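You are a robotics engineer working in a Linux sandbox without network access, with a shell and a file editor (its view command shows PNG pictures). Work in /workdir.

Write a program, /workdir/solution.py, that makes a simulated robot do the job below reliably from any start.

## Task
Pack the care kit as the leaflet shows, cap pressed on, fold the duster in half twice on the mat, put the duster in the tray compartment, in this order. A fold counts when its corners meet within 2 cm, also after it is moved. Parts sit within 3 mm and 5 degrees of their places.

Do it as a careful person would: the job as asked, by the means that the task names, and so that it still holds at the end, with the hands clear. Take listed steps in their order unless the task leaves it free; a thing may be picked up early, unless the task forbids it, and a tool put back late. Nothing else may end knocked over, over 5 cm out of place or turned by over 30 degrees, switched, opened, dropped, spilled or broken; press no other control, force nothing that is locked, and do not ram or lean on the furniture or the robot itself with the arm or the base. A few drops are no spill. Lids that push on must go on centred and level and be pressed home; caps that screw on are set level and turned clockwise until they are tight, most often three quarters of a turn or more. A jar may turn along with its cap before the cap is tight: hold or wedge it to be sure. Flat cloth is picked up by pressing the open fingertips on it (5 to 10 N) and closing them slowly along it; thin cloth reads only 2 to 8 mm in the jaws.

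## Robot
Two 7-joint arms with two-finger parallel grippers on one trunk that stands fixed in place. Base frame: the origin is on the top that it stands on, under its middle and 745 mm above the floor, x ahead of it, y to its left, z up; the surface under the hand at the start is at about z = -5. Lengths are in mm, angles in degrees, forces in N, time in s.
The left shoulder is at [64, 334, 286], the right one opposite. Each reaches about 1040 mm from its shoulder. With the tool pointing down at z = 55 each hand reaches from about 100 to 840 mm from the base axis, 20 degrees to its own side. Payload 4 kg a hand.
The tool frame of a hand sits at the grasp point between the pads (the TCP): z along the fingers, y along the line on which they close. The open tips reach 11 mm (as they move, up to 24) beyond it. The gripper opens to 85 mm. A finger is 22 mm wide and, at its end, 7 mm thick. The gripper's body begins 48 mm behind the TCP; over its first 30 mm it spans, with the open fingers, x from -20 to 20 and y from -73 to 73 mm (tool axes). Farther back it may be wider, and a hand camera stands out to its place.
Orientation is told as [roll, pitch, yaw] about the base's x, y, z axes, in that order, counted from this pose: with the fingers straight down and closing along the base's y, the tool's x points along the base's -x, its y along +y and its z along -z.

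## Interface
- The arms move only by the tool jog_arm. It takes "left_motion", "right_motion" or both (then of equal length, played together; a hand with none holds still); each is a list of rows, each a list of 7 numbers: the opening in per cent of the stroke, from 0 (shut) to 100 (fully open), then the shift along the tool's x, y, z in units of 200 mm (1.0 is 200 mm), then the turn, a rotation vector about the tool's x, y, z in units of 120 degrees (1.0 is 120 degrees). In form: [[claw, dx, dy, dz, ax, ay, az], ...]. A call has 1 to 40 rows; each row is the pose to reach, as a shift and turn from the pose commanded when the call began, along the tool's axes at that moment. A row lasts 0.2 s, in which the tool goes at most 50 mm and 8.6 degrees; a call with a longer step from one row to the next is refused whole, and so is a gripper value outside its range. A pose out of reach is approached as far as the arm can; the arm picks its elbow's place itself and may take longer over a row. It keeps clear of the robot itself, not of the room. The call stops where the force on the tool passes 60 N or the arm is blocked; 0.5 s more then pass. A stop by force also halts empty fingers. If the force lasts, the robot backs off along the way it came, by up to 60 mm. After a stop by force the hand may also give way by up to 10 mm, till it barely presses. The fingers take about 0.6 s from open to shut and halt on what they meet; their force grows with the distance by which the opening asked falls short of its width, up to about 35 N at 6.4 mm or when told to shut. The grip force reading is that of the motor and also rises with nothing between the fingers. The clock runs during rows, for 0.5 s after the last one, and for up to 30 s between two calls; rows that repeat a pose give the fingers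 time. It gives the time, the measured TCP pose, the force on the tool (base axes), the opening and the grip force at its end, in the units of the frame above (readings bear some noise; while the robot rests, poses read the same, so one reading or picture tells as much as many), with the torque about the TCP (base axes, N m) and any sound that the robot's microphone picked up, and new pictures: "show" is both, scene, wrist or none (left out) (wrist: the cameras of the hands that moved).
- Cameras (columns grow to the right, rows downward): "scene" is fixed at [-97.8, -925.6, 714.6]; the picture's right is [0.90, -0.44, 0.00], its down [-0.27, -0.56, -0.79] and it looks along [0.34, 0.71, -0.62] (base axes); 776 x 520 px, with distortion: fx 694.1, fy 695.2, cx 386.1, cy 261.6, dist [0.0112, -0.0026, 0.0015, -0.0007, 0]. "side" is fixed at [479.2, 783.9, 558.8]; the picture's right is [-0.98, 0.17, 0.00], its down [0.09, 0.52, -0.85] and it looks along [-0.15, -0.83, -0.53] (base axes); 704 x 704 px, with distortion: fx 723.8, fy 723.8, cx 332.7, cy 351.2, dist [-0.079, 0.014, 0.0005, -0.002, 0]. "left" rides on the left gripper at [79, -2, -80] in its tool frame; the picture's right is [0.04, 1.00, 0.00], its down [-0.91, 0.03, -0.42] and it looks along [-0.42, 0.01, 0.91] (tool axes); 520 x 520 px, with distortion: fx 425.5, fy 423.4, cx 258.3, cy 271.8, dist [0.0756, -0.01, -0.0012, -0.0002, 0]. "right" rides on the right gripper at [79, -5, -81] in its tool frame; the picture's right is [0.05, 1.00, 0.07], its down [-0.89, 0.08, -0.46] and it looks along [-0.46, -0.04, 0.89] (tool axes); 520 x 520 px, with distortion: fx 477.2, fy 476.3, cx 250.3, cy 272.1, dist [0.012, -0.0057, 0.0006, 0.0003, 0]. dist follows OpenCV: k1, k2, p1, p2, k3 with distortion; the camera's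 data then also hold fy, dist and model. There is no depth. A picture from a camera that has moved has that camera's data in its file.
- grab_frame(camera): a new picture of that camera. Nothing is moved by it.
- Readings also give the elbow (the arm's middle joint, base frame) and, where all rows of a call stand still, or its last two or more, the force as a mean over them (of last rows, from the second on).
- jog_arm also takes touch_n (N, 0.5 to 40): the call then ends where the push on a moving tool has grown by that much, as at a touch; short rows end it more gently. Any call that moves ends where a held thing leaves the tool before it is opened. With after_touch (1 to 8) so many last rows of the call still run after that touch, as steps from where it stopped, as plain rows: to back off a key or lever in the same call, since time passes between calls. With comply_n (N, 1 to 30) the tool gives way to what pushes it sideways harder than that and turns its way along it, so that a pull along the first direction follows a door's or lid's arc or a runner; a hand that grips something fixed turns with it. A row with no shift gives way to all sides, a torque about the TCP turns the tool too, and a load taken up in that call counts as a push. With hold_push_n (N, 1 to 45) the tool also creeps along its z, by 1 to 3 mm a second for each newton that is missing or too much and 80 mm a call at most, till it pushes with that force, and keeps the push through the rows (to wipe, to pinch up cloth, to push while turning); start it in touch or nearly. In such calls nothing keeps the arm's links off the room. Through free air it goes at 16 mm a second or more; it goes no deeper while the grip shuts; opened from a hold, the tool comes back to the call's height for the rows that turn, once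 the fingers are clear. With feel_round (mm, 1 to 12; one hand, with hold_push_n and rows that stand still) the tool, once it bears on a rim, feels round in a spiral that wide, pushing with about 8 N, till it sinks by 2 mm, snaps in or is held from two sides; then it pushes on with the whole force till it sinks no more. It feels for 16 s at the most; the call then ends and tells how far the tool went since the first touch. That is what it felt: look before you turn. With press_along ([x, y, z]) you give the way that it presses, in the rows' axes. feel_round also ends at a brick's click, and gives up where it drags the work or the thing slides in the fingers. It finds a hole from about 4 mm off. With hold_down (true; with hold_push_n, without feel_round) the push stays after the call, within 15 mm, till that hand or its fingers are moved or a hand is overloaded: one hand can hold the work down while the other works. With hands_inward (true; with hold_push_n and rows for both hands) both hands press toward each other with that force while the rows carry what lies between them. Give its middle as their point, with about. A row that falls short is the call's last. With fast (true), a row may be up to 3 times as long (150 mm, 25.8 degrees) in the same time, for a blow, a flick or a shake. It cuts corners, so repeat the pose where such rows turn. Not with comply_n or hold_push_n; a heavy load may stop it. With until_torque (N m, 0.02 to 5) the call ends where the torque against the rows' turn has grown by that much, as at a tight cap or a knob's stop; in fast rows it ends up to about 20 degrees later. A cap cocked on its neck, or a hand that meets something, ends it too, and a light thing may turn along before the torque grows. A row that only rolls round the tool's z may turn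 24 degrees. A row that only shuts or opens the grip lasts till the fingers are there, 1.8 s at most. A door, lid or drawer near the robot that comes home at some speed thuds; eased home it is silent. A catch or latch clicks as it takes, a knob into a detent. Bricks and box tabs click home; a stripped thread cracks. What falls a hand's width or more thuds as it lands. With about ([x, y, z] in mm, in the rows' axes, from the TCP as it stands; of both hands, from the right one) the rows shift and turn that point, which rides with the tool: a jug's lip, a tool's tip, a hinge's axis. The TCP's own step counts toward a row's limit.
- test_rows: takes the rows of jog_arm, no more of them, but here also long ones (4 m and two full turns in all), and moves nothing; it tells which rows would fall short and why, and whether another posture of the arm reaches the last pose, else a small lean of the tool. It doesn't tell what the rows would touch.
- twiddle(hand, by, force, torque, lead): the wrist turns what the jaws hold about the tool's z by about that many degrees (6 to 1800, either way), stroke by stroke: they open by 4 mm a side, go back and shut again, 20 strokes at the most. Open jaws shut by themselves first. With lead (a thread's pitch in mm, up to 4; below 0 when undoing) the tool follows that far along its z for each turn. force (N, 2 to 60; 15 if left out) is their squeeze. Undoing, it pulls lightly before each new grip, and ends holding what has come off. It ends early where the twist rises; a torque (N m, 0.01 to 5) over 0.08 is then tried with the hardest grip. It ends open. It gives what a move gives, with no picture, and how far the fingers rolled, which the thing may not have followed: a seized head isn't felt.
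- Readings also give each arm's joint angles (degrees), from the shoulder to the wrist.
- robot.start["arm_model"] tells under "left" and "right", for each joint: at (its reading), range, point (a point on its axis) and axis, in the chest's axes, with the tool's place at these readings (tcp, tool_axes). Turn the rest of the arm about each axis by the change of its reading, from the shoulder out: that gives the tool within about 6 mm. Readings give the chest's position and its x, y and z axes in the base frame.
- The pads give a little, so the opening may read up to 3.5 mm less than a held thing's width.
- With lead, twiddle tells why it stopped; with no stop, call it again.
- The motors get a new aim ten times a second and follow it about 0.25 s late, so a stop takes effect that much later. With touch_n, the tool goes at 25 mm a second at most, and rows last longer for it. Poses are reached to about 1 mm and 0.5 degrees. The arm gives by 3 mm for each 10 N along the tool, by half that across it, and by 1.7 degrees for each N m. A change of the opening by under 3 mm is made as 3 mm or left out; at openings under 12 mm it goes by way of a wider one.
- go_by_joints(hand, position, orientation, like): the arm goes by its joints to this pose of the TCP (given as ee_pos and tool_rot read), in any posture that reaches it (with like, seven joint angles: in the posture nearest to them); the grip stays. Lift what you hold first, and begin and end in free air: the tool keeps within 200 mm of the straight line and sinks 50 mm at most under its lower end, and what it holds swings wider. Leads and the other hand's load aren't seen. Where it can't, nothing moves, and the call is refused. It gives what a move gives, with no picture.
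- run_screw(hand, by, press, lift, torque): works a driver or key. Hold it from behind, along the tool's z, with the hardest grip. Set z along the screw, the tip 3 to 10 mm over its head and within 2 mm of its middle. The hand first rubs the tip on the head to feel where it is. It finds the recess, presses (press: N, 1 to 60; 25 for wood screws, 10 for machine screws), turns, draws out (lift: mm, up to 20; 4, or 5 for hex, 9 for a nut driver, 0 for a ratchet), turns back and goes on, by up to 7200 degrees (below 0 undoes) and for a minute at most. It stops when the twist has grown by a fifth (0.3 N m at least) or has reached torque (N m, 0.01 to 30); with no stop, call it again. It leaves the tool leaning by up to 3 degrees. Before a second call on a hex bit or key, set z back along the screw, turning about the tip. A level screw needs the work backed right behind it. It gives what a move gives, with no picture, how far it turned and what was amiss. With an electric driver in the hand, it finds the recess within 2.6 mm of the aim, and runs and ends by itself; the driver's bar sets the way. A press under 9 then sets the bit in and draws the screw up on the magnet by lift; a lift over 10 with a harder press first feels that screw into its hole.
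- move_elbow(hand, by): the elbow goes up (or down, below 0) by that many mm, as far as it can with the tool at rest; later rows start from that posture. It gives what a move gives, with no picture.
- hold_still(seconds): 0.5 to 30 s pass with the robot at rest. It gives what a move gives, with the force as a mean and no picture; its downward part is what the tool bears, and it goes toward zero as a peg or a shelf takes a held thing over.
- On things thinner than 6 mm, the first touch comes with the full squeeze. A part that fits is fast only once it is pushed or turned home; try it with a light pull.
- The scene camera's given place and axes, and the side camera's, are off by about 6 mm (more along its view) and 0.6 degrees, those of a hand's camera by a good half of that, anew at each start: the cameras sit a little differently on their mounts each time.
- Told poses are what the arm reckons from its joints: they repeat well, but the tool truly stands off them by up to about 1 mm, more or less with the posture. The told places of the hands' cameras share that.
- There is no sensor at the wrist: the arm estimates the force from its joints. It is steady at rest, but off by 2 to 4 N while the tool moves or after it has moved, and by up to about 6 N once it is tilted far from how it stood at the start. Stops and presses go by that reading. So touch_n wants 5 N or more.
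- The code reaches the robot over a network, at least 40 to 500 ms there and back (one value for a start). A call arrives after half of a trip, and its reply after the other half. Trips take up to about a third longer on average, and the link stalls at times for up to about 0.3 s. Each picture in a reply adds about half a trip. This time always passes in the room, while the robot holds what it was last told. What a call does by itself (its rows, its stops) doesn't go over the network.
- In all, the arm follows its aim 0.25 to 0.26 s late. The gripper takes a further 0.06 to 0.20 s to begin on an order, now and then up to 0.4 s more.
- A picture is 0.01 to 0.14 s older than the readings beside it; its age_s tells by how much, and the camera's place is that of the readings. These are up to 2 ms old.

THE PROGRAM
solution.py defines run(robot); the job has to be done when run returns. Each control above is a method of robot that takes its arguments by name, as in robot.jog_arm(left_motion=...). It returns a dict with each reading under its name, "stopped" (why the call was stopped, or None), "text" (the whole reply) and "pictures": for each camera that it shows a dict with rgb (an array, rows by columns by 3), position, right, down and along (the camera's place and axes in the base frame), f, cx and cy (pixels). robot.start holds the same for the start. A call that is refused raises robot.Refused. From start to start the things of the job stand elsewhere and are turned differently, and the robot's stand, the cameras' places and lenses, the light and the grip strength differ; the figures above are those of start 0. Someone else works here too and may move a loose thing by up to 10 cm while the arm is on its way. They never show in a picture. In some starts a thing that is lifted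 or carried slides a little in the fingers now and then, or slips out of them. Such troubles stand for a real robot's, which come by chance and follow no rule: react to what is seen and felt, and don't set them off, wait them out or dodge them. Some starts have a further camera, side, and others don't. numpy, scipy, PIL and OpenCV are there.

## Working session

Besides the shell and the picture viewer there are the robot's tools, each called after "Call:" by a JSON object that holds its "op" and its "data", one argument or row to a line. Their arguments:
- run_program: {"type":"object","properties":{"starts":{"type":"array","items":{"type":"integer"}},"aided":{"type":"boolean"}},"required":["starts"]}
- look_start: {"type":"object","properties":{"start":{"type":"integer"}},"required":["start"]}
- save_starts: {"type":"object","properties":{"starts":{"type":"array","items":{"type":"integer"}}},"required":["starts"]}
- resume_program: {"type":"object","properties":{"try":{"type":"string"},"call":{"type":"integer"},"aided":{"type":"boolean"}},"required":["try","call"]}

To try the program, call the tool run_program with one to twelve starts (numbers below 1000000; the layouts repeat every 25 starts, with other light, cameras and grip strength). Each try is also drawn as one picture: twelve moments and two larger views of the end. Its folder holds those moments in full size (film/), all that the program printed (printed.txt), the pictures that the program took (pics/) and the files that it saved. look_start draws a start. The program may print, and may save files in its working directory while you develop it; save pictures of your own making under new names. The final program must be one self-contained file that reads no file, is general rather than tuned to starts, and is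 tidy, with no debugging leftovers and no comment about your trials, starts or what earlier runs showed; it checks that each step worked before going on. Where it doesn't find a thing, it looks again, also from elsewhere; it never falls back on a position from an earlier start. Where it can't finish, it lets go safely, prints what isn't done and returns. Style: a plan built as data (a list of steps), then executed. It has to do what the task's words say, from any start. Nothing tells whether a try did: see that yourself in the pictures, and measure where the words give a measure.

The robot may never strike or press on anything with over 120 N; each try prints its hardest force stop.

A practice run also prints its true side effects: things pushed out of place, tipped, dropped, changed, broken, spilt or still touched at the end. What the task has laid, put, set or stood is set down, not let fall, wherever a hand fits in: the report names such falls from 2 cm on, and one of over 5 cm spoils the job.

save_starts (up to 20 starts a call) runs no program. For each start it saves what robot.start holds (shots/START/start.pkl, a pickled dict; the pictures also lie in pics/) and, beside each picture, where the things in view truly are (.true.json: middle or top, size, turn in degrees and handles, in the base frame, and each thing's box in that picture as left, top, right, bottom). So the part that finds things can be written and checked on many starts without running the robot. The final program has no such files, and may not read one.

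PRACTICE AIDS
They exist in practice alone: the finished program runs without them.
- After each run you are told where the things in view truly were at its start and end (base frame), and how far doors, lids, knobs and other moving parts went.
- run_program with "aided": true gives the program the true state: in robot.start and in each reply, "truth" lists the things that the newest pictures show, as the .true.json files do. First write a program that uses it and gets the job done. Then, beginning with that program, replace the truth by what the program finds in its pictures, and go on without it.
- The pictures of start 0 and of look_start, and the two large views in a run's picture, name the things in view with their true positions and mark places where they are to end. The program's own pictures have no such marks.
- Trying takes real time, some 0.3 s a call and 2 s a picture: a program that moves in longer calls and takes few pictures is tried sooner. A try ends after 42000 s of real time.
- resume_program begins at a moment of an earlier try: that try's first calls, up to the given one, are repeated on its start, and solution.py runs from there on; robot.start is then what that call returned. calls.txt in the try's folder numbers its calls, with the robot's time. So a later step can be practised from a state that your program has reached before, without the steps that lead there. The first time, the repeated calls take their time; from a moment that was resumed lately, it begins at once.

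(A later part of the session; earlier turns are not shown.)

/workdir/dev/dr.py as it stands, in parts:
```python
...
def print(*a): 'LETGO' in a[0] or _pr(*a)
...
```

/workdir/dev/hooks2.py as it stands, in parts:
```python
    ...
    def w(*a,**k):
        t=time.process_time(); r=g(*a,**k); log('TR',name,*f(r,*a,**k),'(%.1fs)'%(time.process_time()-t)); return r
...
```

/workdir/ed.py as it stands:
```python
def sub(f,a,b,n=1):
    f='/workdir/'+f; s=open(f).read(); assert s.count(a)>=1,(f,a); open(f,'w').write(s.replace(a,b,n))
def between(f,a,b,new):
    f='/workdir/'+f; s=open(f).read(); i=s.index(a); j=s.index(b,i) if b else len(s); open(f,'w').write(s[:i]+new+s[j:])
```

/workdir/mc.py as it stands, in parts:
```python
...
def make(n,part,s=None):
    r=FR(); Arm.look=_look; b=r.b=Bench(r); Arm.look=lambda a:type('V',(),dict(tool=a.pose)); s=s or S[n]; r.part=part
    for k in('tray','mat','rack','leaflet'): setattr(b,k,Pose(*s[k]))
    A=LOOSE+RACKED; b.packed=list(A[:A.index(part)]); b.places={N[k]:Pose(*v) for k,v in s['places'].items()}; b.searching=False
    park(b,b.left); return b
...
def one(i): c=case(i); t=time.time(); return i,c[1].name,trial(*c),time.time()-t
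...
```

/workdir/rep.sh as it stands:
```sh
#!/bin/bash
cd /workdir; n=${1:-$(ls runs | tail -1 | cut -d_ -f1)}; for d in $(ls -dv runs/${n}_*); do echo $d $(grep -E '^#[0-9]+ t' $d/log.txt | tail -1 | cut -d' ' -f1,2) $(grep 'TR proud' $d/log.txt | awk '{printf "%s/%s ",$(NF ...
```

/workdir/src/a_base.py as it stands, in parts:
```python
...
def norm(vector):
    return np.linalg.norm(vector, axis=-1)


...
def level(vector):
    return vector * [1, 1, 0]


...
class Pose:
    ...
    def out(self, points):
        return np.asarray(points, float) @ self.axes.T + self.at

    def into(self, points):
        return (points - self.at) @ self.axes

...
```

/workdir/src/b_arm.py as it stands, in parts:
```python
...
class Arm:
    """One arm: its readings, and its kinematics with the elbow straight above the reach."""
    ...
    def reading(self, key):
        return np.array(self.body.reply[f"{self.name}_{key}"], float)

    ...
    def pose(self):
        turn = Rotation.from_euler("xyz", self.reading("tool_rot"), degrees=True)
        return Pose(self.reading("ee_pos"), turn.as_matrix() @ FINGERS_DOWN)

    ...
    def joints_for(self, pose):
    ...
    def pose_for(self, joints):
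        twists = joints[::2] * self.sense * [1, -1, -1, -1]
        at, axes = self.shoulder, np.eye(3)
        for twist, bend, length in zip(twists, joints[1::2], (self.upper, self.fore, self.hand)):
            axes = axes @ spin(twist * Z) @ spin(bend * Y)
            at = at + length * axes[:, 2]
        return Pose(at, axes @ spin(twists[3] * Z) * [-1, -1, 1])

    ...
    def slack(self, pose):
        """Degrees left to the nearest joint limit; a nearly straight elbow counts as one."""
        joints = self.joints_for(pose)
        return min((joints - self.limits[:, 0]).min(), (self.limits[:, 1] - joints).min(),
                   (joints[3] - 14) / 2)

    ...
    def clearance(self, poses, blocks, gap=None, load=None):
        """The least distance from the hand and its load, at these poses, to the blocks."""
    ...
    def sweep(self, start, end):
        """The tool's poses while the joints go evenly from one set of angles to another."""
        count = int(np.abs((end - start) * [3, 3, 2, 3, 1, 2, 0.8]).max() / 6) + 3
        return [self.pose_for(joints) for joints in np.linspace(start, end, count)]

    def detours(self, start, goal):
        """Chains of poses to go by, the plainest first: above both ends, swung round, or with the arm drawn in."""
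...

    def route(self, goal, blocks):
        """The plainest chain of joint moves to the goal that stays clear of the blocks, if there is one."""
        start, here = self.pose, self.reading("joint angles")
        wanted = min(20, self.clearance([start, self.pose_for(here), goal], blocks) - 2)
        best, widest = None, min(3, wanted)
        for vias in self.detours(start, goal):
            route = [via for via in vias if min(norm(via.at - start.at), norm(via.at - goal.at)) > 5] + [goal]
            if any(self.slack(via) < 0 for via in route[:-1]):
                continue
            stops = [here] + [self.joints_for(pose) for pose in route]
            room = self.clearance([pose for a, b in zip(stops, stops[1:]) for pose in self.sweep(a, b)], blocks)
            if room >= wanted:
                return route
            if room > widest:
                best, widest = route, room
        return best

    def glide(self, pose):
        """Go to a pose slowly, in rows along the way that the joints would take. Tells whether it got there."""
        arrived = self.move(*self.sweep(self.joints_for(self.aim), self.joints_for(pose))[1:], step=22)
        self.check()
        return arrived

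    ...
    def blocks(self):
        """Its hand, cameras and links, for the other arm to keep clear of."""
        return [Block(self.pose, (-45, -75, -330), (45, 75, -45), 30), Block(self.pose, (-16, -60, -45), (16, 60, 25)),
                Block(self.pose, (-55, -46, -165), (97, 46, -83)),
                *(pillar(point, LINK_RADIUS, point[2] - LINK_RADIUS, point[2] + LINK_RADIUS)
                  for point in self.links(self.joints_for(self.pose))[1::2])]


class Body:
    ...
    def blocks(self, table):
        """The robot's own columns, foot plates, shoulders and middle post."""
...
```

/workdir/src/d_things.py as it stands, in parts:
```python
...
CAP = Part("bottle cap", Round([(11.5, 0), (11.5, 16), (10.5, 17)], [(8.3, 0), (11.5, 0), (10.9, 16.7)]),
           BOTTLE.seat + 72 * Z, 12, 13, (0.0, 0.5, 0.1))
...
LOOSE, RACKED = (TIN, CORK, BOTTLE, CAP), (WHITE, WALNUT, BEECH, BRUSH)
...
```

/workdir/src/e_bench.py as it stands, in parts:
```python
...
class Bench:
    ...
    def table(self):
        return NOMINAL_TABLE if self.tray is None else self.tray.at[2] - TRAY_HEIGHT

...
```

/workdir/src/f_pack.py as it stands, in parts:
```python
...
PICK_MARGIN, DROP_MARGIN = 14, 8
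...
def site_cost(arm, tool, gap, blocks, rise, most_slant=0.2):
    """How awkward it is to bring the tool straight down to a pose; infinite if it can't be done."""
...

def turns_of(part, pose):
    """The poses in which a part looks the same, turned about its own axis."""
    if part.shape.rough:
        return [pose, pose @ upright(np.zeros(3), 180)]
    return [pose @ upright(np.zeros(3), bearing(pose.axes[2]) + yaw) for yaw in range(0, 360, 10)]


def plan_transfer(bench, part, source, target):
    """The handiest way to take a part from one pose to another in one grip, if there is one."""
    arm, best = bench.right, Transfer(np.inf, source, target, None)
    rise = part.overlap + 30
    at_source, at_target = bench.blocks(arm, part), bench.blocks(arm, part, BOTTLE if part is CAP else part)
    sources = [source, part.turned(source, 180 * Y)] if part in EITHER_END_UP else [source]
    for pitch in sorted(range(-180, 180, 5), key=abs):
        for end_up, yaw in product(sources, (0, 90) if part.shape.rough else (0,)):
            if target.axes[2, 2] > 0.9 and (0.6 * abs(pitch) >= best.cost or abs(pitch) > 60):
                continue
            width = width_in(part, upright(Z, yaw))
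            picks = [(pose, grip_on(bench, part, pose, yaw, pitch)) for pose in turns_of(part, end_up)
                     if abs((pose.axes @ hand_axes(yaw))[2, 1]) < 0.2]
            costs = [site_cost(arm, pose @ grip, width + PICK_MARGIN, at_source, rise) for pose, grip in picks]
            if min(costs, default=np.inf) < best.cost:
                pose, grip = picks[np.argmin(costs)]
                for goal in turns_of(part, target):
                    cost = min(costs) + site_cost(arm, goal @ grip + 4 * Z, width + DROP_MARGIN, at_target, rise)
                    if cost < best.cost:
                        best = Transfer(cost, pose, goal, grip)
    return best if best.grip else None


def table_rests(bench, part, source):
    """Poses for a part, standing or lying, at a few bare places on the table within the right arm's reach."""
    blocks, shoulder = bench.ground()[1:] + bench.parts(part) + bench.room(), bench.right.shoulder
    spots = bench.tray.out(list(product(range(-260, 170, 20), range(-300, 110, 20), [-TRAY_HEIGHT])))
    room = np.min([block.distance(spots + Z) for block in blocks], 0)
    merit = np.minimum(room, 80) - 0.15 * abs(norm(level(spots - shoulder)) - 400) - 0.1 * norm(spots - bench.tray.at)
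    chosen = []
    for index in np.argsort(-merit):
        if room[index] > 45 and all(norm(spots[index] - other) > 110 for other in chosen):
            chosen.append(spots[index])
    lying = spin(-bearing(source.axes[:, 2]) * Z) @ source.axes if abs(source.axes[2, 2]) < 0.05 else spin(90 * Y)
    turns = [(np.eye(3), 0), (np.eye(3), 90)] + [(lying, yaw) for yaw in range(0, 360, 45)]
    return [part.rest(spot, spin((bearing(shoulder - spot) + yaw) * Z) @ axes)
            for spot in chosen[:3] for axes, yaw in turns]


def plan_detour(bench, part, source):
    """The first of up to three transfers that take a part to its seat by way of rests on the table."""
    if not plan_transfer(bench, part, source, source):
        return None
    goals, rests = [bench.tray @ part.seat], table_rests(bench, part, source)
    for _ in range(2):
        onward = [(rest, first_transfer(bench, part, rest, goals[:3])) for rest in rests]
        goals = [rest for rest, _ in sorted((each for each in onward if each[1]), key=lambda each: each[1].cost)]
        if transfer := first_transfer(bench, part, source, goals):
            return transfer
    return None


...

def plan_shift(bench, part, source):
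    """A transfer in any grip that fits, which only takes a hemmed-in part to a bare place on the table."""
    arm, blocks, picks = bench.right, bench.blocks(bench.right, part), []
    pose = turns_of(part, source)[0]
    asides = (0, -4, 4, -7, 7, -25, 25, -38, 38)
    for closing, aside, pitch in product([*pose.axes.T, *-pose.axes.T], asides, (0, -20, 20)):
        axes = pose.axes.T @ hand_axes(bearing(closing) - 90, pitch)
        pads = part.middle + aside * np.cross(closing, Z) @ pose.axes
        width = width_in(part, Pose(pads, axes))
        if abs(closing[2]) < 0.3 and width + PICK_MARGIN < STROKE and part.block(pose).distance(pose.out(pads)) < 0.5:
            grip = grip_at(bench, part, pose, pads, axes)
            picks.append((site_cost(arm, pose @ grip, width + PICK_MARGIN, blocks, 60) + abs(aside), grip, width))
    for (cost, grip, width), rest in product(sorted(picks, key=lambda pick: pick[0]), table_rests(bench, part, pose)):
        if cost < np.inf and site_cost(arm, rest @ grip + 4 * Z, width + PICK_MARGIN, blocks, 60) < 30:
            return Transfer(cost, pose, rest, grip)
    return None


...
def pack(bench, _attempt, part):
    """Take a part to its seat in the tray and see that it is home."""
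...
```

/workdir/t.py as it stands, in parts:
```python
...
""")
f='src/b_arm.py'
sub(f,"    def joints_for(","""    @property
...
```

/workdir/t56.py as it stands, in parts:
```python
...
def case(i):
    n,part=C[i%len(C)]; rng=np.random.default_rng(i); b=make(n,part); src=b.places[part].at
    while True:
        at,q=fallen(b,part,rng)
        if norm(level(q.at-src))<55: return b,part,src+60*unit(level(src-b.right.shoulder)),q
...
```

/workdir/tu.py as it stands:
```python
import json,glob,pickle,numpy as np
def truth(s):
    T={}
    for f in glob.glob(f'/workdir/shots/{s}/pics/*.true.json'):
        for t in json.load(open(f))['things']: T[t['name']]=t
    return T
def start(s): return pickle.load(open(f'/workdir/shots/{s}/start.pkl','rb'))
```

```bash
cd /workdir && ./rep.sh 127 | grep -v '^>' ; grep -hE "plan_transfer.*pitch" runs/127_start508/log.txt | cut -c1-100 | tail -22
```

```text
runs/127_start508 #547 t1006.3 0.1/0.0 -0.7/0.0 -0.3/0.0 1.2/1.0 -0.1/0.0 -0.4/0.0 0.1/0.0 0.1/0.0
runs/127_start533 #584 t1110.6 0.4/0.0 0.0/0.0 0.1/0.0 0.5/0.0 0.4/0.0 0.5/0.0 0.4/0.0 0.6/0.0
!! pack the bottle cap: the right arm was stopped: stopped in row 27 (right hand): the held thing left the tool; the commanded pose is now the measured one
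runs/127_start558 #893 t1955.6 0.6/0.0 -0.1/0.0 -0.0/0.0
!! pack the bottle cap: the right arm was stopped: stopped in row 18 (right hand): the held thing left the tool; the commanded pose is now the measured one
!! pack the bottle cap: the right arm was stopped: stopped in row 19 (right hand): the held thing left the tool; the commanded pose is now the measured one
!! pack the bottle cap: the bottle cap was not found
!! pack the bottle cap: the bottle cap was not found
!! pack the bottle cap: the bottle cap was not found
!! pack the bottle cap: the bottle cap was not found
!! Not done: pack the bottle cap; pack the white wax stick; pack the walnut wax stick; pack the beech wax stick; pack the wax brush; fold the duster in half; check th
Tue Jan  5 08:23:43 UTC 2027
TR plan_transfer cork block 46.9 pitch 55 (0.0s)
TR plan_transfer cork block 43.2 pitch -40 (0.1s)
TR plan_transfer cork block 45.5 pitch -45 (0.2s)
TR plan_transfer cork block 42.4 pitch -45 (0.1s)
TR plan_transfer cork block 46.9 pitch 55 (0.0s)
TR plan_transfer cork block 43.2 pitch -40 (0.1s)
TR plan_transfer cork block 45.5 pitch -45 (0.2s)
TR plan_transfer cork block 42.4 pitch -45 (0.1s)
TR plan_transfer cork block 11.5 pitch 0 (0.1s)
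TR plan_transfer cork block 16.4 pitch 0 (0.1s)
TR plan_transfer cork block 58.0 pitch 55 (0.1s)
TR plan_transfer cork block 43.8 pitch 50 (0.1s)
TR plan_transfer cork block 58.0 pitch 55 (0.1s)
TR plan_transfer cork block 43.8 pitch 50 (0.1s)
TR plan_transfer cork block 29.5 pitch -35 (0.1s)
TR plan_transfer cork block 2.8 pitch 0 (0.0s)
TR plan_transfer oil bottle 1.6 pitch 0 (0.2s)
TR plan_transfer bottle cap 0.5 pitch 0 (0.2s)
TR plan_transfer white wax stick 5.1 pitch -5 (0.5s)
TR plan_transfer walnut wax stick 11.0 pitch -10 (0.4s)
TR plan_transfer beech wax stick 0.3 pitch 0 (0.2s)
TR plan_transfer wax brush 3.3 pitch -5 (0.3s)
```

```bash
cd /workdir && for s in 558 533; do echo == $s; grep -B9 -A3 "held thing left the tool; the commanded pose is now the measured one'" runs/127_start$s/log.txt | cut -c1-250; grep -E "confirm.*bottle cap|'approach'\] bottle cap|plan_transfer bottle cap [0-9]" runs/127_start$s/log.txt | cut -c1-150| (head -4; tail -3); done
```

```text
== 558
#247 t492.4 jog r  [658.1, -275.9, 63.8] [0.0, 0.0, -170.1] F [-0.7, -0.2, -0.3] gap 36.6 0.0 q [5, 53, 0, 70, 0, 58, 5] 
#248 t494.9 jog r {'touch_n': 9} [657.6, -275.4, 20.6] [0.0, 0.0, -170.1] F [-0.2, 0.8, 1.1] gap 36.6 0.0 q [5, 56, 0, 71, 0, 53, 5] 
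#249 t497.6 jog r  [658.3, -275.5, 20.9] [-0.3, -0.3, -170.1] F [-2.2, 0.5, 0.6] gap 22.9 29.4 q [5, 56, 0, 70, 0, 54, 5] 
#250 t499.1 jog r  [658.3, -275.5, 25.7] [-0.3, -0.3, -170.1] F [-1.1, 0.4, -0.4] gap 22.9 29.4 q [5, 56, 0, 70, 0, 54, 5] 
#251 t500.6 jog r  [658.1, -275.7, 30.3] [-0.3, -0.3, -170.1] F [-1.3, 1.1, -0.1] gap 22.9 28.9 q [5, 56, 0, 70, 0, 55, 5] 
#252 t502.0 jog r  [657.9, -275.6, 35.3] [-0.3, -0.3, -170.1] F [-1.6, 0.6, -2.2] gap 22.9 28.9 q [5, 55, 0, 70, 0, 55, 5] 
#253 t503.9 jog r  [658.4, -275.5, 66.0] [-0.3, -0.3, -170.1] F [-1.4, 0.5, 0.4] gap 22.9 29.1 q [5, 53, 0, 69, 0, 59, 5] 
#254 PIC right pack/advance/pick/look_at_load
TR grip_seen bottle cap [0.0, -0.3, -0.0] [-0.0, 0.1, 0.0] 52.0 [-0.3, 1.0, -0.4] tilt 0 0 (0.2s)
#255 t511.3 jog r  [500.1, -291.0, 126.4] [-0.2, -0.2, -170.1] F [-0.8, 0.1, -0.5] gap 2.2 2.5 q [4, 30, -1, 102, 0, 48, 5] ['heard: thud', 'stopped in row 18 (right hand): the held thing left the tool; the commanded pose is now the measured one']
#256 t513.0 jog r  [500.0, -291.0, 126.5] [-0.2, -0.2, -170.1] F [-1.0, 0.5, -0.7] gap 10.0 0.0 q [4, 30, -1, 102, 0, 48, 5] 
#257 t514.3 jog r  [500.2, -291.1, 166.4] [-0.2, -0.1, -170.1] F [-0.8, 1.4, -2.0] gap 10.0 0.0 q [4, 27, -1, 99, 0, 54, 5] 
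REP !! pack the bottle cap: the right arm was stopped: stopped in row 18 (right hand): the held thing left the tool; the commanded pose is now the measured one
--
#284 t597.8 jog r  [588.6, -287.1, 65.7] [0.2, -45.0, 119.9] F [-2.8, 0.3, 0.4] gap 37.4 0.0 q [-13, 67, 1, 55, -32, 92, -38] 
#285 t600.3 jog r {'touch_n': 9} [588.0, -287.4, 22.6] [0.2, -45.0, 119.9] F [-3.7, -1.2, 0.4] gap 37.4 0.0 q [-13, 71, 1, 54, -32, 90, -36] 
#286 t603.3 jog r  [588.2, -287.6, 23.0] [-0.2, -45.1, 120.2] F [-3.2, -1.2, 0.8] gap 22.9 28.3 q [-13, 71, 1, 54, -32, 90, -36] 
#287 t604.8 jog r  [588.3, -287.6, 27.5] [-0.2, -45.1, 120.2] F [-3.1, 0.9, 0.5] gap 22.9 28.5 q [-13, 70, 1, 54, -32, 90, -36] 
#288 t606.3 jog r  [588.3, -287.4, 31.9] [-0.2, -45.1, 120.2] F [-3.2, -0.3, -0.1] gap 22.9 28.5 q [-13, 70, 1, 55, -32, 90, -36] 
#289 t607.8 jog r  [587.9, -287.4, 36.9] [-0.2, -45.1, 120.2] F [-3.0, 1.3, -1.2] gap 22.9 28.4 q [-13, 70, 1, 55, -32, 90, -37] 
#290 t609.7 jog r  [587.9, -287.6, 67.5] [-0.2, -45.1, 120.2] F [-3.9, 0.8, -0.3] gap 22.9 28.4 q [-13, 67, 1, 55, -32, 92, -38] 
#291 PIC right pack/advance/pick/look_at_load
TR grip_seen bottle cap [0.0, -0.4, 0.2] [0.0, -0.0, 0.0] 88.0 [0.2, 1.4, 0.1] tilt 180 180 (0.2s)
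#292 t622.8 jog r  [464.9, -259.9, 275.6] [-6.5, -40.6, 124.2] F [-3.5, 0.5, -1.5] gap 0.0 23.6 q [-14, 31, 0, 84, -31, 92, -38] ['heard: thud', 'stopped in row 19 (right hand): the held thing left the tool; the commanded pose is now the measured one
#293 t624.5 jog r  [464.5, -259.9, 275.3] [-6.4, -40.7, 124.3] F [-3.8, 0.5, -0.7] gap 8.1 0.0 q [-14, 31, 0, 84, -31, 92, -38] ['heard: thud, thud']
#294 t625.9 jog r  [464.9, -260.3, 316.3] [-6.4, -40.6, 124.3] F [-3.8, 1.5, -1.0] gap 8.1 0.0 q [-14, 29, 0, 80, -31, 98, -41] 
REP !! pack the bottle cap: the right arm was stopped: stopped in row 19 (right hand): the held thing left the tool; the commanded pose is now the measured one
TR judge ['confirm', 'sightings'] bottle cap [0.83, 0.83, 0.83] [0.3, 0.8, -0.8] tilt 0 0 (0.2s)
TR plan_transfer bottle cap 0.4 pitch 0 (0.2s)
TR judge ['advance', 'approach'] bottle cap [0.73] [0.2, 0.5, -0.8] tilt 0 0 (0.0s)
TR judge ['confirm', 'sightings'] bottle cap [0.68, 0.68, 0.68] [0.4, 0.3, -0.5] tilt 180 180 (0.6s)
== 533
#251 t482.8 jog r {'touch_n': 9} [657.1, -275.9, 21.7] [0.0, -0.1, -170.2] F [-0.2, -0.4, -1.4] gap 37.3 0.1 q [5, 56, 0, 71, 0, 53, 5] 
#252 t485.6 jog r  [657.3, -275.9, 21.9] [0.0, -0.1, -170.2] F [0.2, 0.5, -2.5] gap 22.9 21.6 q [5, 56, 0, 71, 0, 53, 5] 
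#253 t487.1 jog r  [658.0, -275.9, 25.7] [0.0, -0.1, -170.2] F [-0.1, 0.6, -2.5] gap 22.9 21.1 q [5, 56, 0, 71, 0, 54, 5] 
#254 t488.5 jog r  [657.7, -276.0, 28.5] [0.0, -0.1, -170.2] F [-0.1, 0.6, -1.8] gap 22.9 21.3 q [5, 56, 0, 71, 0, 54, 5] 
#255 t489.9 jog r  [657.8, -275.9, 31.3] [0.0, -0.1, -170.2] F [-0.6, 0.1, -1.3] gap 22.9 21.1 q [5, 55, 0, 71, 0, 54, 5] 
#256 t491.7 jog r  [657.2, -276.0, 67.4] [0.0, -0.1, -170.2] F [0.3, -0.3, -1.8] gap 22.9 20.9 q [5, 52, 0, 70, 0, 58, 5] 
#257 PIC right pack/advance/pick/look_at_load
TR grip_seen bottle cap [-0.1, 0.3, -0.5] [0.0, 0.3, -0.0] 70.0 [-0.8, -0.2, -0.2] tilt 0 0 (0.2s)
#258 t494.7 jog r  [656.5, -276.0, 197.7] [0.0, -0.1, -170.2] F [-0.1, -0.6, -1.9] gap 22.9 21.2 q [5, 44, 0, 60, 0, 76, 5] 
#259 t500.5 jog r  [384.1, -168.4, 206.5] [0.2, 0.0, -149.6] F [-0.3, -0.7, -1.7] gap 0.0 16.4 q [20, 14, -9, 110, 3, 56, 1] ['heard: thud', 'stopped in row 27 (right hand): the held thing left the tool; the commanded pose is now the measured one']
#260 t502.1 jog r  [383.8, -168.5, 206.6] [0.1, -0.1, -149.6] F [0.0, -0.7, -2.0] gap 7.9 0.0 q [20, 14, -9, 110, 3, 56, 1] 
#261 t503.4 jog r  [384.2, -168.7, 246.7] [0.1, 0.0, -149.6] F [0.8, -0.2, -1.0] gap 7.9 0.1 q [19, 12, -9, 106, 2, 63, 2] 
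REP !! pack the bottle cap: the right arm was stopped: stopped in row 27 (right hand): the held thing left the tool; the commanded pose is now the measured one
--
#501 PIC right fold_first/check_unmoved
#502 t930.1 jog l  [326.2, 335.7, 36.9] [0.2, 0.0, 106.3] F [1.4, -2.0, 2.1] gap 55.3 0.1 q [-3, 29, -1, 139, 3, 12, 72] 
#502 t930.1 jog r  [388.8, 118.5, 36.7] [-0.1, 0.0, 106.2] F [-0.1, -0.7, -0.8] gap 54.7 0.0 q [55, 50, 2, 82, -2, 48, -126] 
#503 t931.3 jog l  [325.8, 335.7, 24.0] [0.1, 0.0, 106.3] F [1.3, -1.9, 2.5] gap 55.3 0.1 q [-2, 32, -1, 140, 3, 9, 72] 
#503 t931.3 jog r  [388.8, 118.3, 24.0] [-0.2, 0.0, 106.2] F [-0.3, 0.1, -0.6] gap 54.7 0.0 q [55, 51, 2, 82, -2, 46, -126] 
#504 t934.7 jog r {'touch_n': 5} [389.1, 118.6, 18.2] [-0.1, 0.0, 106.2] F [-0.7, -1.0, 2.6] gap 55.3 0.2 q [55, 52, 2, 82, -2, 46, -126] 
#505 t937.6 jog l {'touch_n': 5} [326.4, 335.5, 18.5] [0.1, 0.1, 106.3] F [0.9, -1.1, 1.9] gap 55.3 0.0 q [-2, 33, -1, 140, 3, 7, 72] ["stopped in row 12 (left hand): the force on the tool changed by as much as was asked; the commanded pose now lies 
#506 t939.9 jog l {'hold_push_n': 7} [326.6, 335.6, 18.2] [0.0, 0.0, 106.3] F [0.7, -1.4, 6.8] gap 55.6 0.7 q [-2, 33, -1, 140, 3, 7, 72] 
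#506 t939.9 jog r {'hold_push_n': 7} [389.5, 118.7, 18.0] [0.0, 0.0, 106.3] F [-2.0, -2.1, 6.1] gap 56.0 1.4 q [55, 52, 2, 82, -2, 46, -126] 
#507 t941.7 jog l {'hold_push_n': 8} [326.8, 335.5, 20.8] [0.0, 0.0, 106.3] F [0.7, -1.2, 1.7] gap 43.2 0.0 q [-2, 32, -1, 140, 3, 8, 72] ['stopped in row 3 (left hand): the held thing left the tool; the commanded pose is now the measured one']
#507 t941.7 jog r {'hold_push_n': 8} [389.4, 119.3, 20.6] [-0.1, -0.2, 106.3] F [-0.7, -0.6, 0.0] gap 42.5 1.1 q [54, 52, 2, 82, -2, 46, -126] ['stopped in row 3 (left hand): the held thing left the tool; the commanded pose is now the measured one']
#508 t943.3 jog l {'hold_push_n': 8} [326.5, 335.5, 22.1] [-0.1, 0.0, 106.3] F [1.3, -2.0, 6.6] gap 27.2 2.5 q [-2, 32, -1, 140, 3, 8, 72] 
#508 t943.3 jog r {'hold_push_n': 8} [389.4, 120.2, 21.7] [-0.1, -0.3, 106.4] F [-2.4, -2.9, 8.8] gap 29.2 4.6 q [54, 51, 2, 82, -2, 46, -126] 
#509 t945.2 jog l  [326.3, 335.6, 23.3] [-0.1, 0.0, 106.3] F [1.9, -1.9, 0.6] gap 28.8 0.1 q [-2, 32, -1, 140, 3, 8, 72] ['stopped in row 4 (left hand): the held thing left the tool; the commanded pose is now the measured one']
#509 t945.2 jog r  [389.1, 119.3, 22.3] [-0.1, -0.2, 106.0] F [-0.4, -0.7, -1.0] gap 27.2 0.3 q [55, 51, 2, 82, -2, 46, -126] ['stopped in row 4 (left hand): the held thing left the tool; the commanded pose is now the measured one']
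#510 t958.2 jog l  [326.1, 335.5, 23.9] [-0.1, 0.0, 106.4] F [1.8, -1.8, 0.7] gap 2.0 22.0 q [-2, 32, -1, 140, 3, 8, 72] 
#510 t958.2 jog r  [388.8, 118.4, 23.8] [-0.1, -0.2, 106.0] F [0.1, -1.4, -1.4] gap 2.0 22.1 q [55, 51, 2, 83, -2, 46, -126] 
#511 t961.8 jog l  [325.2, 338.5, 193.8] [-0.1, 0.0, 106.4] F [-0.2, -1.7, 0.1] gap 2.0 22.1 q [-6, 4, -5, 127, 0, 50, 75] 
TR judge ['confirm', 'sightings'] bottle cap [0.84, 0.84, 0.83] [0.3, 0.2, -0.4] tilt 0 0 (0.1s)
TR plan_transfer bottle cap 0.5 pitch 0 (0.2s)
TR judge ['advance', 'approach'] bottle cap [0.77] [0.0, -0.0, -0.4] tilt 0 0 (0.0s)
TR judge ['confirm', 'sightings'] bottle cap [0.82, 0.82, 0.82] [-0.4, 0.0, -0.6] tilt 0 0 (0.9s)
```

View /workdir/runs/127_start558/film.png

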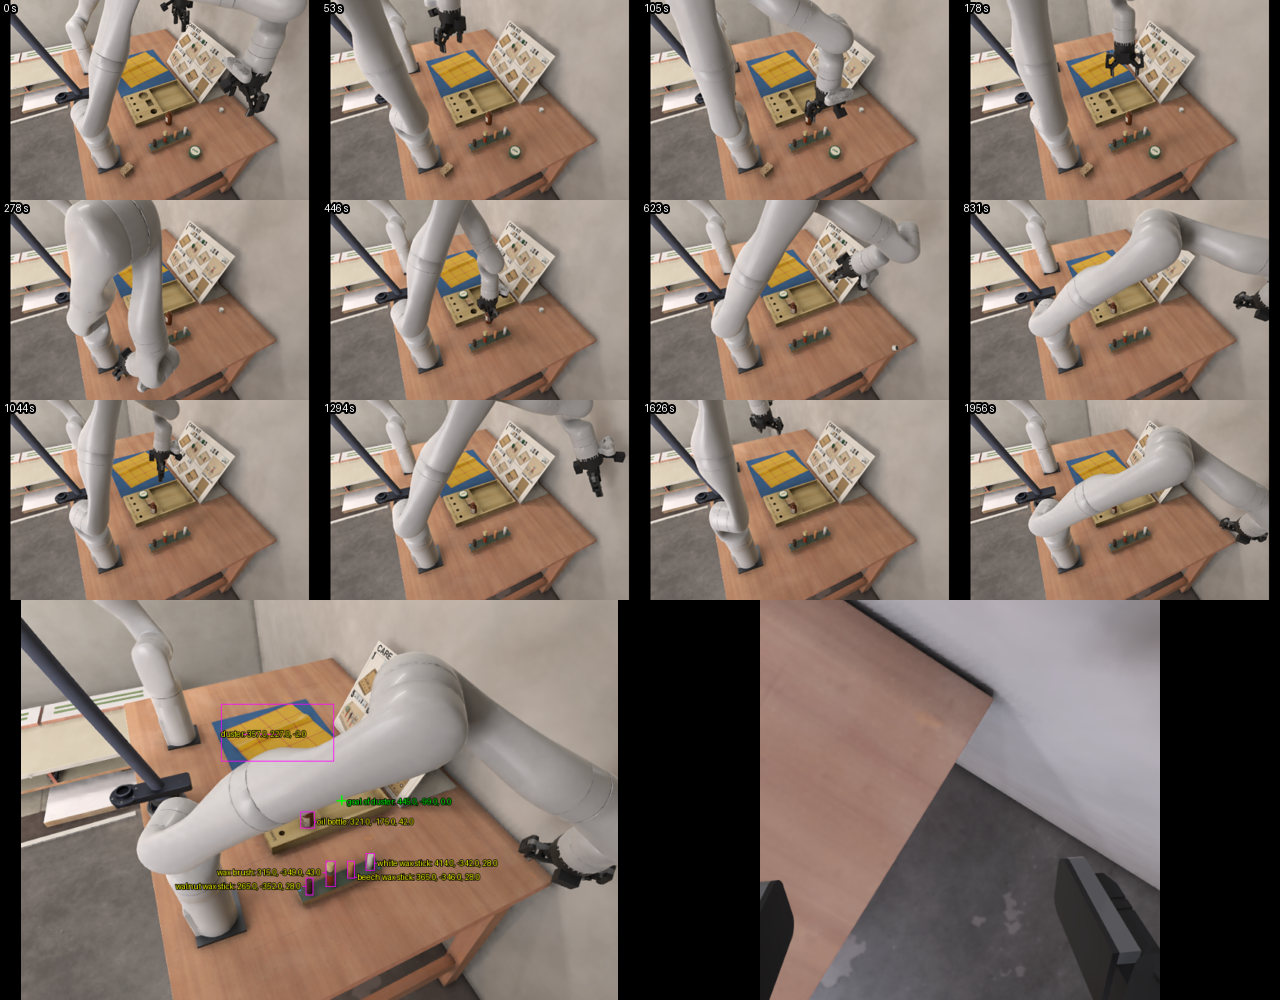

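```bash
cd /workdir && cat > t70.py <<'F'
# height and length of loaded carries: normal packing and recovery
import sys
ARG=sys.argv[1:]; __name__='x'
exec(open('/workdir/mc.py').read())
__name__='__main__'
C=[]; _fo=Arm.follow
def follow(a,route):
    if route and len(a.load):
        st=[a.joints_for(p) for p in [a.pose]+route]; P=[p for x,y in zip(st,st[1:]) for p in a.sweep(x,y)]; b=a.body.robot.b
        H=np.array([p.out(a.load)[:,2].min()-b.table for p in P]); C.append((H.max(),H.sum(),len(H),a.clearance(P,b.blocks(a))))
    _fo(a,route)
Arm.follow=follow
def rec(i): C.clear(); r=one(i); return r[1],r[2],list(C),i
def normal(a):
    C.clear(); n,k=a; part=(LOOSE+RACKED)[k]; b=make(n,part); r=b.body.robot; r.true=b.places[part]
    try: pack(b,0,part); m='ok'
    except Trouble as e: m=str(e)
    return part.name,m,list(C),a
from multiprocessing import Pool
from collections import Counter
L={n%25:n for n in S}
for nm,f,jobs in(('normal',normal,list(product(L.values(),(0,1,2,3,4,7)))),('recovery',rec,range(int(ARG[0])))):
    R=Pool(2).map(f,jobs,3); print(nm,Counter(x[1] for x in R),[x[3] for x in R if x[1][:2]!='ok'])
    for p in N:
        c=np.array([y for x in R if x[0]==p for y in x[2]]); n=sum(x[0]==p for x in R)
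        if len(c): print('  %-16s top'%p,np.quantile(c[:,0],[.5,.8,.95,1]).round(),'mean %.0f rows/job %.0f'%(c[:,1].sum()/c[:,2].sum(),c[:,2].sum()/n),'room',np.quantile(c[:,3],[0,.1]).round(),flush=True)
F
time timeout 570 python3 t70.py 90
```

```text
normal Counter({'ok': 144}) []
  wax tin          top [ 86. 125. 128. 136.] mean 91 rows/job 44 room [19. 21.]
  cork block       top [ 85.  86. 125. 130.] mean 78 rows/job 41 room [13. 21.]
  oil bottle       top [ 60.  85. 120. 128.] mean 71 rows/job 28 room [20. 21.]
  bottle cap       top [120. 122. 191. 328.] mean 121 rows/job 38 room [15. 17.]
  white wax stick  top [ 60. 129. 132. 132.] mean 82 rows/job 28 room [21. 21.]
  wax brush        top [112. 132. 141. 143.] mean 101 rows/job 49 room [23. 28.]
recovery Counter({'ok1': 39, 'ok2': 34, 'ok2n': 8, 'ok1n': 3, 'ok2nn': 2, 'ok1nn': 1, 'ok2nnn': 1, 'no clear way:approach/travel': 1, 'ok2nnnn': 1}) [21]
  wax tin          top [ 76. 113. 125. 125.] mean 79 rows/job 56 room [16. 20.]
  cork block       top [ 86. 134. 177. 245.] mean 104 rows/job 56 room [21. 22.]
  oil bottle       top [109. 126. 160. 299.] mean 90 rows/job 58 room [17. 20.]
  bottle cap       top [120. 273. 513. 555.] mean 162 rows/job 84 room [ 9. 19.]
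  beech wax stick  top [120. 147. 179. 245.] mean 101 rows/job 68 room [ 9. 11.]
  wax brush        top [120. 246. 246. 344.] mean 124 rows/job 103 room [13. 20.]
real	8m56.229s
user	17m1.855s
sys	0m35.591s
```

```bash
cd /workdir && cat > t71.py <<'F'
exec(open('/workdir/t70.py').read().split('def rec')[0])
_f2=Arm.follow; O=[]
def follow(a,route):
    k=len(C); P=[a.pose]+(route or []); _f2(a,route)
    if len(C)>k and C[-1][0]>200: O.append('%d '%C[-1][0]+' > '.join(str(np.r_[p.at,a.joints_for(p)[[0,4,5,6]]].round().astype(int).tolist()).replace(' ','') for p in P))
Arm.follow=follow
def rec(i): C.clear(); O.clear(); r=one(i); return r,list(C),list(O)
from multiprocessing import Pool
R=Pool(2).map(rec,eval(ARG[0]),2)
for r,c,o in R:
    if o or r[2][:2]!='ok': print(r[:3],*o,sep='\n   ')
c=np.array([y for x in R for y in x[1]]); print('top',np.quantile(c[:,0],[.5,.8,.95,1]).round(),'mean %.0f rows/job %.0f'%(c[:,1].sum()/c[:,2].sum(),c[:,2].sum()/len(R)),'picks',len(c),'room',np.quantile(c[:,3],[0,.1]).round(),'t',round(max(x[0][3] for x in R)))
F
time timeout 570 python3 t71.py "range(3,120,6)"; time timeout 300 python3 t71.py "range(5,60,6)"
```

```text
(9, 'bottle cap', 'ok2')
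   328 [391,-294,66,-19,-30,68,-19] > [424,-305,226,-19,-30,68,-19] > [424,-305,226,4,0,59,-61] > [614,-211,319,12,0,91,-52] > [614,-211,319,34,-79,-45,2] > [475,-306,44,34,-79,-45,2]
(21, 'bottle cap', 'no clear way:approach/travel')
(27, 'bottle cap', 'ok2')
   554 [389,-319,65,1,-1,85,-1] > [276,-321,300,1,-1,85,-1] > [613,-408,558,14,-80,-44,6] > [485,-441,42,14,-80,-44,6]
(39, 'bottle cap', 'ok2')
   310 [318,-300,67,44,39,54,11] > [318,-300,324,44,31,94,39] > [431,-407,324,23,52,63,-109] > [431,-407,44,23,-78,-46,-6]
(45, 'bottle cap', 'ok2')
   545 [494,-194,98,2,-22,95,-26] > [227,-205,341,2,-22,95,-26] > [618,-333,552,22,-81,-44,9] > [508,-377,46,22,-81,-44,9]
(51, 'bottle cap', 'ok2n')
   248 [498,-277,64,16,-38,-22,-148] > [498,-277,264,16,28,30,152] > [353,-202,264,4,-22,113,159] > [353,-202,136,4,-20,98,165]
(81, 'bottle cap', 'ok2')
   310 [202,-298,67,78,36,48,174] > [372,-260,328,54,43,92,-137] > [473,-396,328,14,39,60,92] > [473,-396,48,14,-85,-33,-162]
(111, 'bottle cap', "ngers' reach:nudge/nudge")
top [120. 195. 448. 555.] mean 153 rows/job 71 picks 30 room [ 9. 19.] t 99
(11, 'wax brush', 'ok2nnn')
   344 [487,-551,66,-4,-67,-42,-4] > [487,-551,166,-4,-89,-38,25] > [568,-557,364,-4,-89,-38,25] > [258,-298,270,8,-1,89,-1] > [254,-298,213,8,-1,89,-1] > [254,-298,113,8,-1,73,-1]
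(17, 'wax brush', 'ok2')
   245 [477,-473,64,-46,64,-45,13] > [477,-473,264,-46,-68,44,128] > [235,-98,264,53,0,106,0] > [235,-98,111,53,0,85,0]
(23, 'wax brush', 'ok2')
   245 [531,-360,72,-28,67,-43,5] > [531,-360,272,-28,-66,43,123] > [248,-12,272,59,0,116,0] > [248,-12,119,59,0,97,0]
(29, 'wax brush', 'ok2')
   244 [508,-574,69,-29,0,-42,0] > [508,-574,269,-29,0,2,0] > [359,-268,269,27,16,103,19] > [359,-268,117,27,15,82,14]
(35, 'wax brush', 'ok2')
   245 [495,-346,63,-29,64,-46,14] > [495,-346,263,-29,-68,44,129] > [232,-94,263,54,0,106,0] > [232,-94,110,54,0,85,0]
(47, 'wax brush', 'ok2')
   245 [482,-464,63,-44,64,-45,12] > [482,-464,263,-44,-68,44,128] > [232,-94,263,54,0,106,0] > [232,-94,110,54,0,85,0]
(53, 'wax brush', 'ok2nnnn')
   245 [463,-525,70,-52,65,-44,10] > [463,-525,270,-52,-66,44,126] > [249,-264,270,19,0,99,0] > [249,-264,117,19,0,74,0]
top [115. 245. 256. 344.] mean 128 rows/job 102 picks 19 room [13. 19.] t 41
real	3m8.930s
user	5m42.542s
sys	0m16.575s

real	1m30.904s
user	2m37.411s
sys	0m7.360s
```

```bash
cd /workdir && python3 - <<'F'
from ed import *
between('src/f_pack.py','def plan_detour(','def plan_shift(','''def best_transfer(bench, part, source, goals):
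    """The handiest and shortest transfer to one of the goals, each given with the cost of going on from it."""
    transfers = [replace(transfer, cost=transfer.cost + 0.06 * norm(goal.at - source.at) + onward)
                 for onward, goal in goals if (transfer := plan_transfer(bench, part, source, goal))]
    return min(transfers, key=lambda transfer: transfer.cost, default=None)


def plan_detour(bench, part, source):
    """The first of up to three transfers that take a part to its seat by way of rests on the table."""
    if not plan_transfer(bench, part, source, source):
        return None
    goals, rests = [(0, bench.tray @ part.seat)], table_rests(bench, part, source)
    for _ in range(2):
        goals = [(onward.cost, rest) for rest in rests if (onward := best_transfer(bench, part, rest, goals[:3]))]
        goals.sort(key=lambda goal: goal[0])
        if transfer := best_transfer(bench, part, source, goals):
            return transfer
    return None


''')
sub('src/f_pack.py','''                    cost = min(costs) + site_cost(arm, goal @ grip + 4 * Z, width + DROP_MARGIN, at_target, rise)
''','''                    cost = min(costs) + wrist_cost(arm, pose @ grip, goal @ grip)
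                    cost += site_cost(arm, goal @ grip + 4 * Z, width + DROP_MARGIN, at_target, rise)
''')
sub('src/f_pack.py','''def turns_of(part, pose):''','''def wrist_cost(arm, start, end):
    """How awkward it is to go from one pose to another: a wide swing of the wrist has to be made high up."""
    return 0.3 * max(0, abs(arm.joints_for(end) - arm.joints_for(start))[4:6].sum() - 60)


def turns_of(part, pose):''')
sub('src/f_pack.py','''    merit = np.minimum(room, 80) - 0.15 * abs(norm(level(spots - shoulder)) - 400) - 0.1 * norm(spots - bench.tray.at)
''','''    merit = (np.minimum(room, 80) - 0.15 * abs(norm(level(spots - shoulder)) - 400)
             - 0.1 * norm(spots - bench.tray.at) - 0.1 * norm(spots - source.at))
''')
between('src/b_arm.py','    def route(self','    def glide(','''    def ways(self, goal):
        """The chains of joint moves to a goal, each with the poses that the tool passes."""
        for vias in self.detours(self.pose, goal):
            vias = [via for via in vias if min(norm(via.at - self.pose.at), norm(via.at - goal.at)) > 5]
            if all(self.slack(via) >= 0 for via in vias):
                stops = [self.reading("joint angles"), *map(self.joints_for, vias + [goal])]
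                yield vias + [goal], [pose for a, b in zip(stops, stops[1:]) for pose in self.sweep(a, b)]

    def route(self, goal, blocks):
        """The plainest way to the goal that stays clear of the blocks, if any; with a load, the lowest and shortest."""
        ends, ways = [self.pose, self.pose_for(self.reading("joint angles")), goal], self.ways(goal)
        if len(self.load):
            floor = min(end.at[2] for end in ends) - 30
            ways = sorted(ways, key=lambda way: sum(pose.at[2] - floor for pose in way[1]))
        wanted = min(20, self.clearance(ends, blocks) - 2)
        best, widest = None, min(3, wanted)
        for route, poses in ways:
            room = self.clearance(poses, blocks)
            if room >= wanted:
                return route
            if room > widest:
                best, widest = route, room
        return best

''')
F
time timeout 570 python3 t71.py "list(range(3,120,6))"
```

```text
(81, 'bottle cap', 'ok2')
   304 [202,-298,67,78,36,48,174] > [372,-260,328,13,0,77,-83] > [507,-274,328,7,0,82,88] > [507,-274,48,28,39,56,38]
(111, 'bottle cap', "ngers' reach:nudge/nudge")
top [120. 120. 156. 304.] mean 91 rows/job 58 picks 32 room [ 9. 19.] t 77
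real	4m53.989s
user	9m1.054s
sys	0m3.668s
```

```bash
cd /workdir && time timeout 500 python3 t71.py "range(5,60,6)"
```

```text
top [125. 125. 144. 147.] mean 89 rows/job 77 picks 19 room [13. 15.] t 31
real	1m54.515s
user	3m33.659s
sys	0m2.741s
```

```bash
cd /workdir && python3 - <<'F'
from ed import *
sub('src/b_arm.py','''        for vias in self.detours(self.pose, goal):
            vias = [via for via in vias if min(norm(via.at - self.pose.at), norm(via.at - goal.at)) > 5]''','''        start = self.pose
        for vias in self.detours(start, goal):
            vias = [via for via in vias if min(norm(via.at - start.at), norm(via.at - goal.at)) > 5]''')
F
cat src/[a-z]_*.py > solution.py; python3 lint.py x; time python3 t70.py 90
```

```text
unused {'__doc__', 'run'}
long []
normal Counter({'ok': 144}) []
  wax tin          top [ 85. 120. 127. 145.] mean 83 rows/job 43 room [19. 21.]
  cork block       top [ 85.  86. 123. 130.] mean 73 rows/job 41 room [13. 19.]
  oil bottle       top [ 60.  85. 111. 128.] mean 69 rows/job 27 room [20. 20.]
  bottle cap       top [120. 120. 121. 323.] mean 112 rows/job 37 room [14. 17.]
  white wax stick  top [ 60. 116. 132. 132.] mean 81 rows/job 27 room [21. 21.]
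  wax brush        top [ 91. 114. 126. 128.] mean 91 rows/job 46 room [20. 23.]
Still running in the background as job /tmp/bash_jobs.1000/6619d73e7b00 (pid 31609).
```

```bash
cd /workdir; tail -7 /tmp/bash_jobs.1000/6619d73e7b00/stdout; cat > t72.py <<'F'
exec(open('/workdir/t71.py').read().split('def rec(i): C.clear(); O')[0])
for n in {n%25:n for n in S}.values():
    b=make(n,CAP); b.body.robot.true=b.places[CAP]; O.clear(); pack(b,0,CAP)
    if O: print(n,*O)
for i in (21,111):
    b,p,at,q=case(i); print(i,q.out(p.middle),q.axes[:,2],'tray',b.tray.into(q.out(p.middle)),'rack',b.rack.into(q.out(p.middle)),'leaf',b.leaflet.into(q.out(p.middle)))
F
python3 t72.py
```

```text
recovery Counter({'ok1': 39, 'ok2': 35, 'ok2n': 8, 'ok1n': 3, 'ok2nn': 2, 'ok1nn': 1, 'ok2nnn': 1, 'ok2nnnn': 1}) []
  wax tin          top [ 76.  85. 125. 181.] mean 72 rows/job 44 room [15. 20.]
  cork block       top [ 84. 108. 128. 157.] mean 80 rows/job 44 room [20. 21.]
  oil bottle       top [ 85. 125. 126. 126.] mean 77 rows/job 45 room [16. 22.]
  bottle cap       top [120. 126. 175. 304.] mean 93 rows/job 66 room [ 9. 16.]
  beech wax stick  top [114. 125. 147. 222.] mean 91 rows/job 63 room [ 9. 12.]
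  wax brush        top [120. 125. 139. 147.] mean 87 rows/job 82 room [13. 15.]
49 322 [-1,-235,67,121,-1,44,0] > [-37,-178,347,123,0,85,-3] > [309,-199,347,28,0,81,1] > [309,-199,142,28,0,78,0]
21 [ 143.9 -240.3   -0.3] [ 0. -0. -1.] tray [-215.4  -56.8  -21.5] rack [-166.   179.1   -9.5] leaf [-412.7 -171.9    8.5]
111 [ 119.3 -334.    10.8] [0.1 1.  0. ] tray [-247.4 -204.5  -18.7] rack [197.7 -24.9  -6.7] leaf [-442.9 -330.4   11.3]
```

```bash
cd /workdir; cat > t72.py <<'F'
exec(open('/workdir/t71.py').read().split('def rec(i): C.clear(); O')[0])
_r=Arm.route
def route(a,goal,blocks):
    r=_r(a,goal,blocks)
    if len(a.load) and r and max(p.at[2] for p in r)>230:
        print('ends',a.clearance([a.pose],blocks),a.clearance([goal],blocks))
        W=sorted(enumerate(a.ways(goal)),key=lambda w:sum(p.at[2]-37 for p in w[1][1]))
        for i,(rt,P) in W:
            c=[a.clearance(P,[k]) for k in blocks]; k=blocks[np.argmin(c)]
            if min(c)>-8: print(i,round(sum(p.at[2]-37 for p in P)),round(max(p.at[2] for p in P)),round(min(c)),k.pose.at.round(),k.high,[p.at.round().tolist() for p in rt[:-1]])
            if len(rt)==len(r) and all(norm(x.at-y.at)<1 for x,y in zip(rt,r)): break
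    return r
Arm.route=route
b=make(49,CAP); b.body.robot.true=b.places[CAP]; pack(b,0,CAP)
one(81)
F
python3 t72.py
```

```text
ends 16.6907329145725 30.0
37 15194 231 6 [0. 0. 0.] (47, 47, 400) [[-1.0, -235.0, 227.0], [158.0, -274.0, 227.0], [309.0, -199.0, 227.0]]
52 16268 314 3 [0. 0. 0.] (47, 47, 400) [[-194.0, 86.0, 263.0], [421.0, -139.0, 314.0]]
26 19823 277 1 [  60. -330.    0.] (75, 75, 335) [[-1.0, -235.0, 267.0], [309.0, -199.0, 267.0]]
ends 21.790069366905968 26.70005122647695
14 532 67 -5 [ 313. -170.    1.] (np.float64(16.0), np.float64(16.0), np.float64(84.0)) [[372.0, -260.0, 67.0]]
15 2220 88 5 [ 313. -170.    1.] (np.float64(16.0), np.float64(16.0), np.float64(84.0)) [[372.0, -260.0, 88.0], [507.0, -274.0, 88.0]]
32 3384 185 -3 [ 376. -107.   25.] (-20, 100, 0) [[247.0, -79.0, 76.0], [585.0, -232.0, 185.0]]
16 4198 129 11 [  60. -330.    0.] (75, 75, 335) [[372.0, -260.0, 128.0], [507.0, -274.0, 128.0]]
3 5252 128 -4 [ 313. -170.    1.] (np.float64(16.0), np.float64(16.0), np.float64(84.0)) [[372.0, -260.0, 128.0], [507.0, -274.0, 128.0]]
33 6663 185 -3 [ 376. -107.   25.] (-20, 100, 0) [[247.0, -79.0, 76.0], [247.0, -79.0, 76.0], [585.0, -232.0, 185.0], [585.0, -232.0, 185.0]]
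19 6707 180 13 [  60. -330.    0.] (75, 75, 335) [[372.0, -260.0, 178.0], [507.0, -274.0, 178.0]]
38 7288 243 13 [ 376. -107.   25.] (-20, 100, 0) [[255.0, -39.0, 156.0], [514.0, -270.0, 243.0]]
18 7604 194 -3 [  60. -330.    0.] (75, 75, 335) [[236.0, -291.0, 178.0], [507.0, -274.0, 178.0]]
17 8076 201 -7 [  60. -330.    0.] (75, 75, 335) [[202.0, -298.0, 178.0], [507.0, -274.0, 178.0]]
6 8123 178 11 [ 313. -170.    1.] (np.float64(16.0), np.float64(16.0), np.float64(84.0)) [[372.0, -260.0, 178.0], [507.0, -274.0, 178.0]]
5 8775 178 2 [  60. -330.    0.] (75, 75, 335) [[236.0, -291.0, 178.0], [507.0, -274.0, 178.0]]
4 8873 178 -2 [  60. -330.    0.] (75, 75, 335) [[202.0, -298.0, 178.0], [507.0, -274.0, 178.0]]
22 10303 252 16 [  60. -330.    0.] (75, 75, 335) [[372.0, -260.0, 248.0], [507.0, -274.0, 248.0]]
40 11141 353 -4 [ 376. -107.   25.] (-20, 100, 0) [[286.0, 112.0, 237.0], [622.0, -212.0, 353.0]]
34 11263 216 -1 [  60. -330.    0.] (75, 75, 335) [[202.0, -298.0, 167.0], [221.0, -208.0, 172.0], [493.0, -281.0, 216.0], [507.0, -274.0, 148.0]]
21 11327 269 2 [  60. -330.    0.] (75, 75, 335) [[236.0, -291.0, 248.0], [507.0, -274.0, 248.0]]
20 11780 276 -3 [  60. -330.    0.] (75, 75, 335) [[202.0, -298.0, 248.0], [507.0, -274.0, 248.0]]
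9 12122 248 19 [  60. -330.    0.] (75, 75, 335) [[372.0, -260.0, 248.0], [507.0, -274.0, 248.0]]
36 12651 255 -1 [  60. -330.    0.] (75, 75, 335) [[202.0, -298.0, 167.0], [237.0, -130.0, 179.0], [552.0, -250.0, 255.0], [507.0, -274.0, 148.0]]
8 13107 248 3 [  60. -330.    0.] (75, 75, 335) [[236.0, -291.0, 248.0], [507.0, -274.0, 248.0]]
7 13518 248 -1 [  60. -330.    0.] (75, 75, 335) [[202.0, -298.0, 248.0], [507.0, -274.0, 248.0]]
25 14320 332 21 [  60. -330.    0.] (75, 75, 335) [[372.0, -260.0, 328.0], [507.0, -274.0, 328.0]]
```

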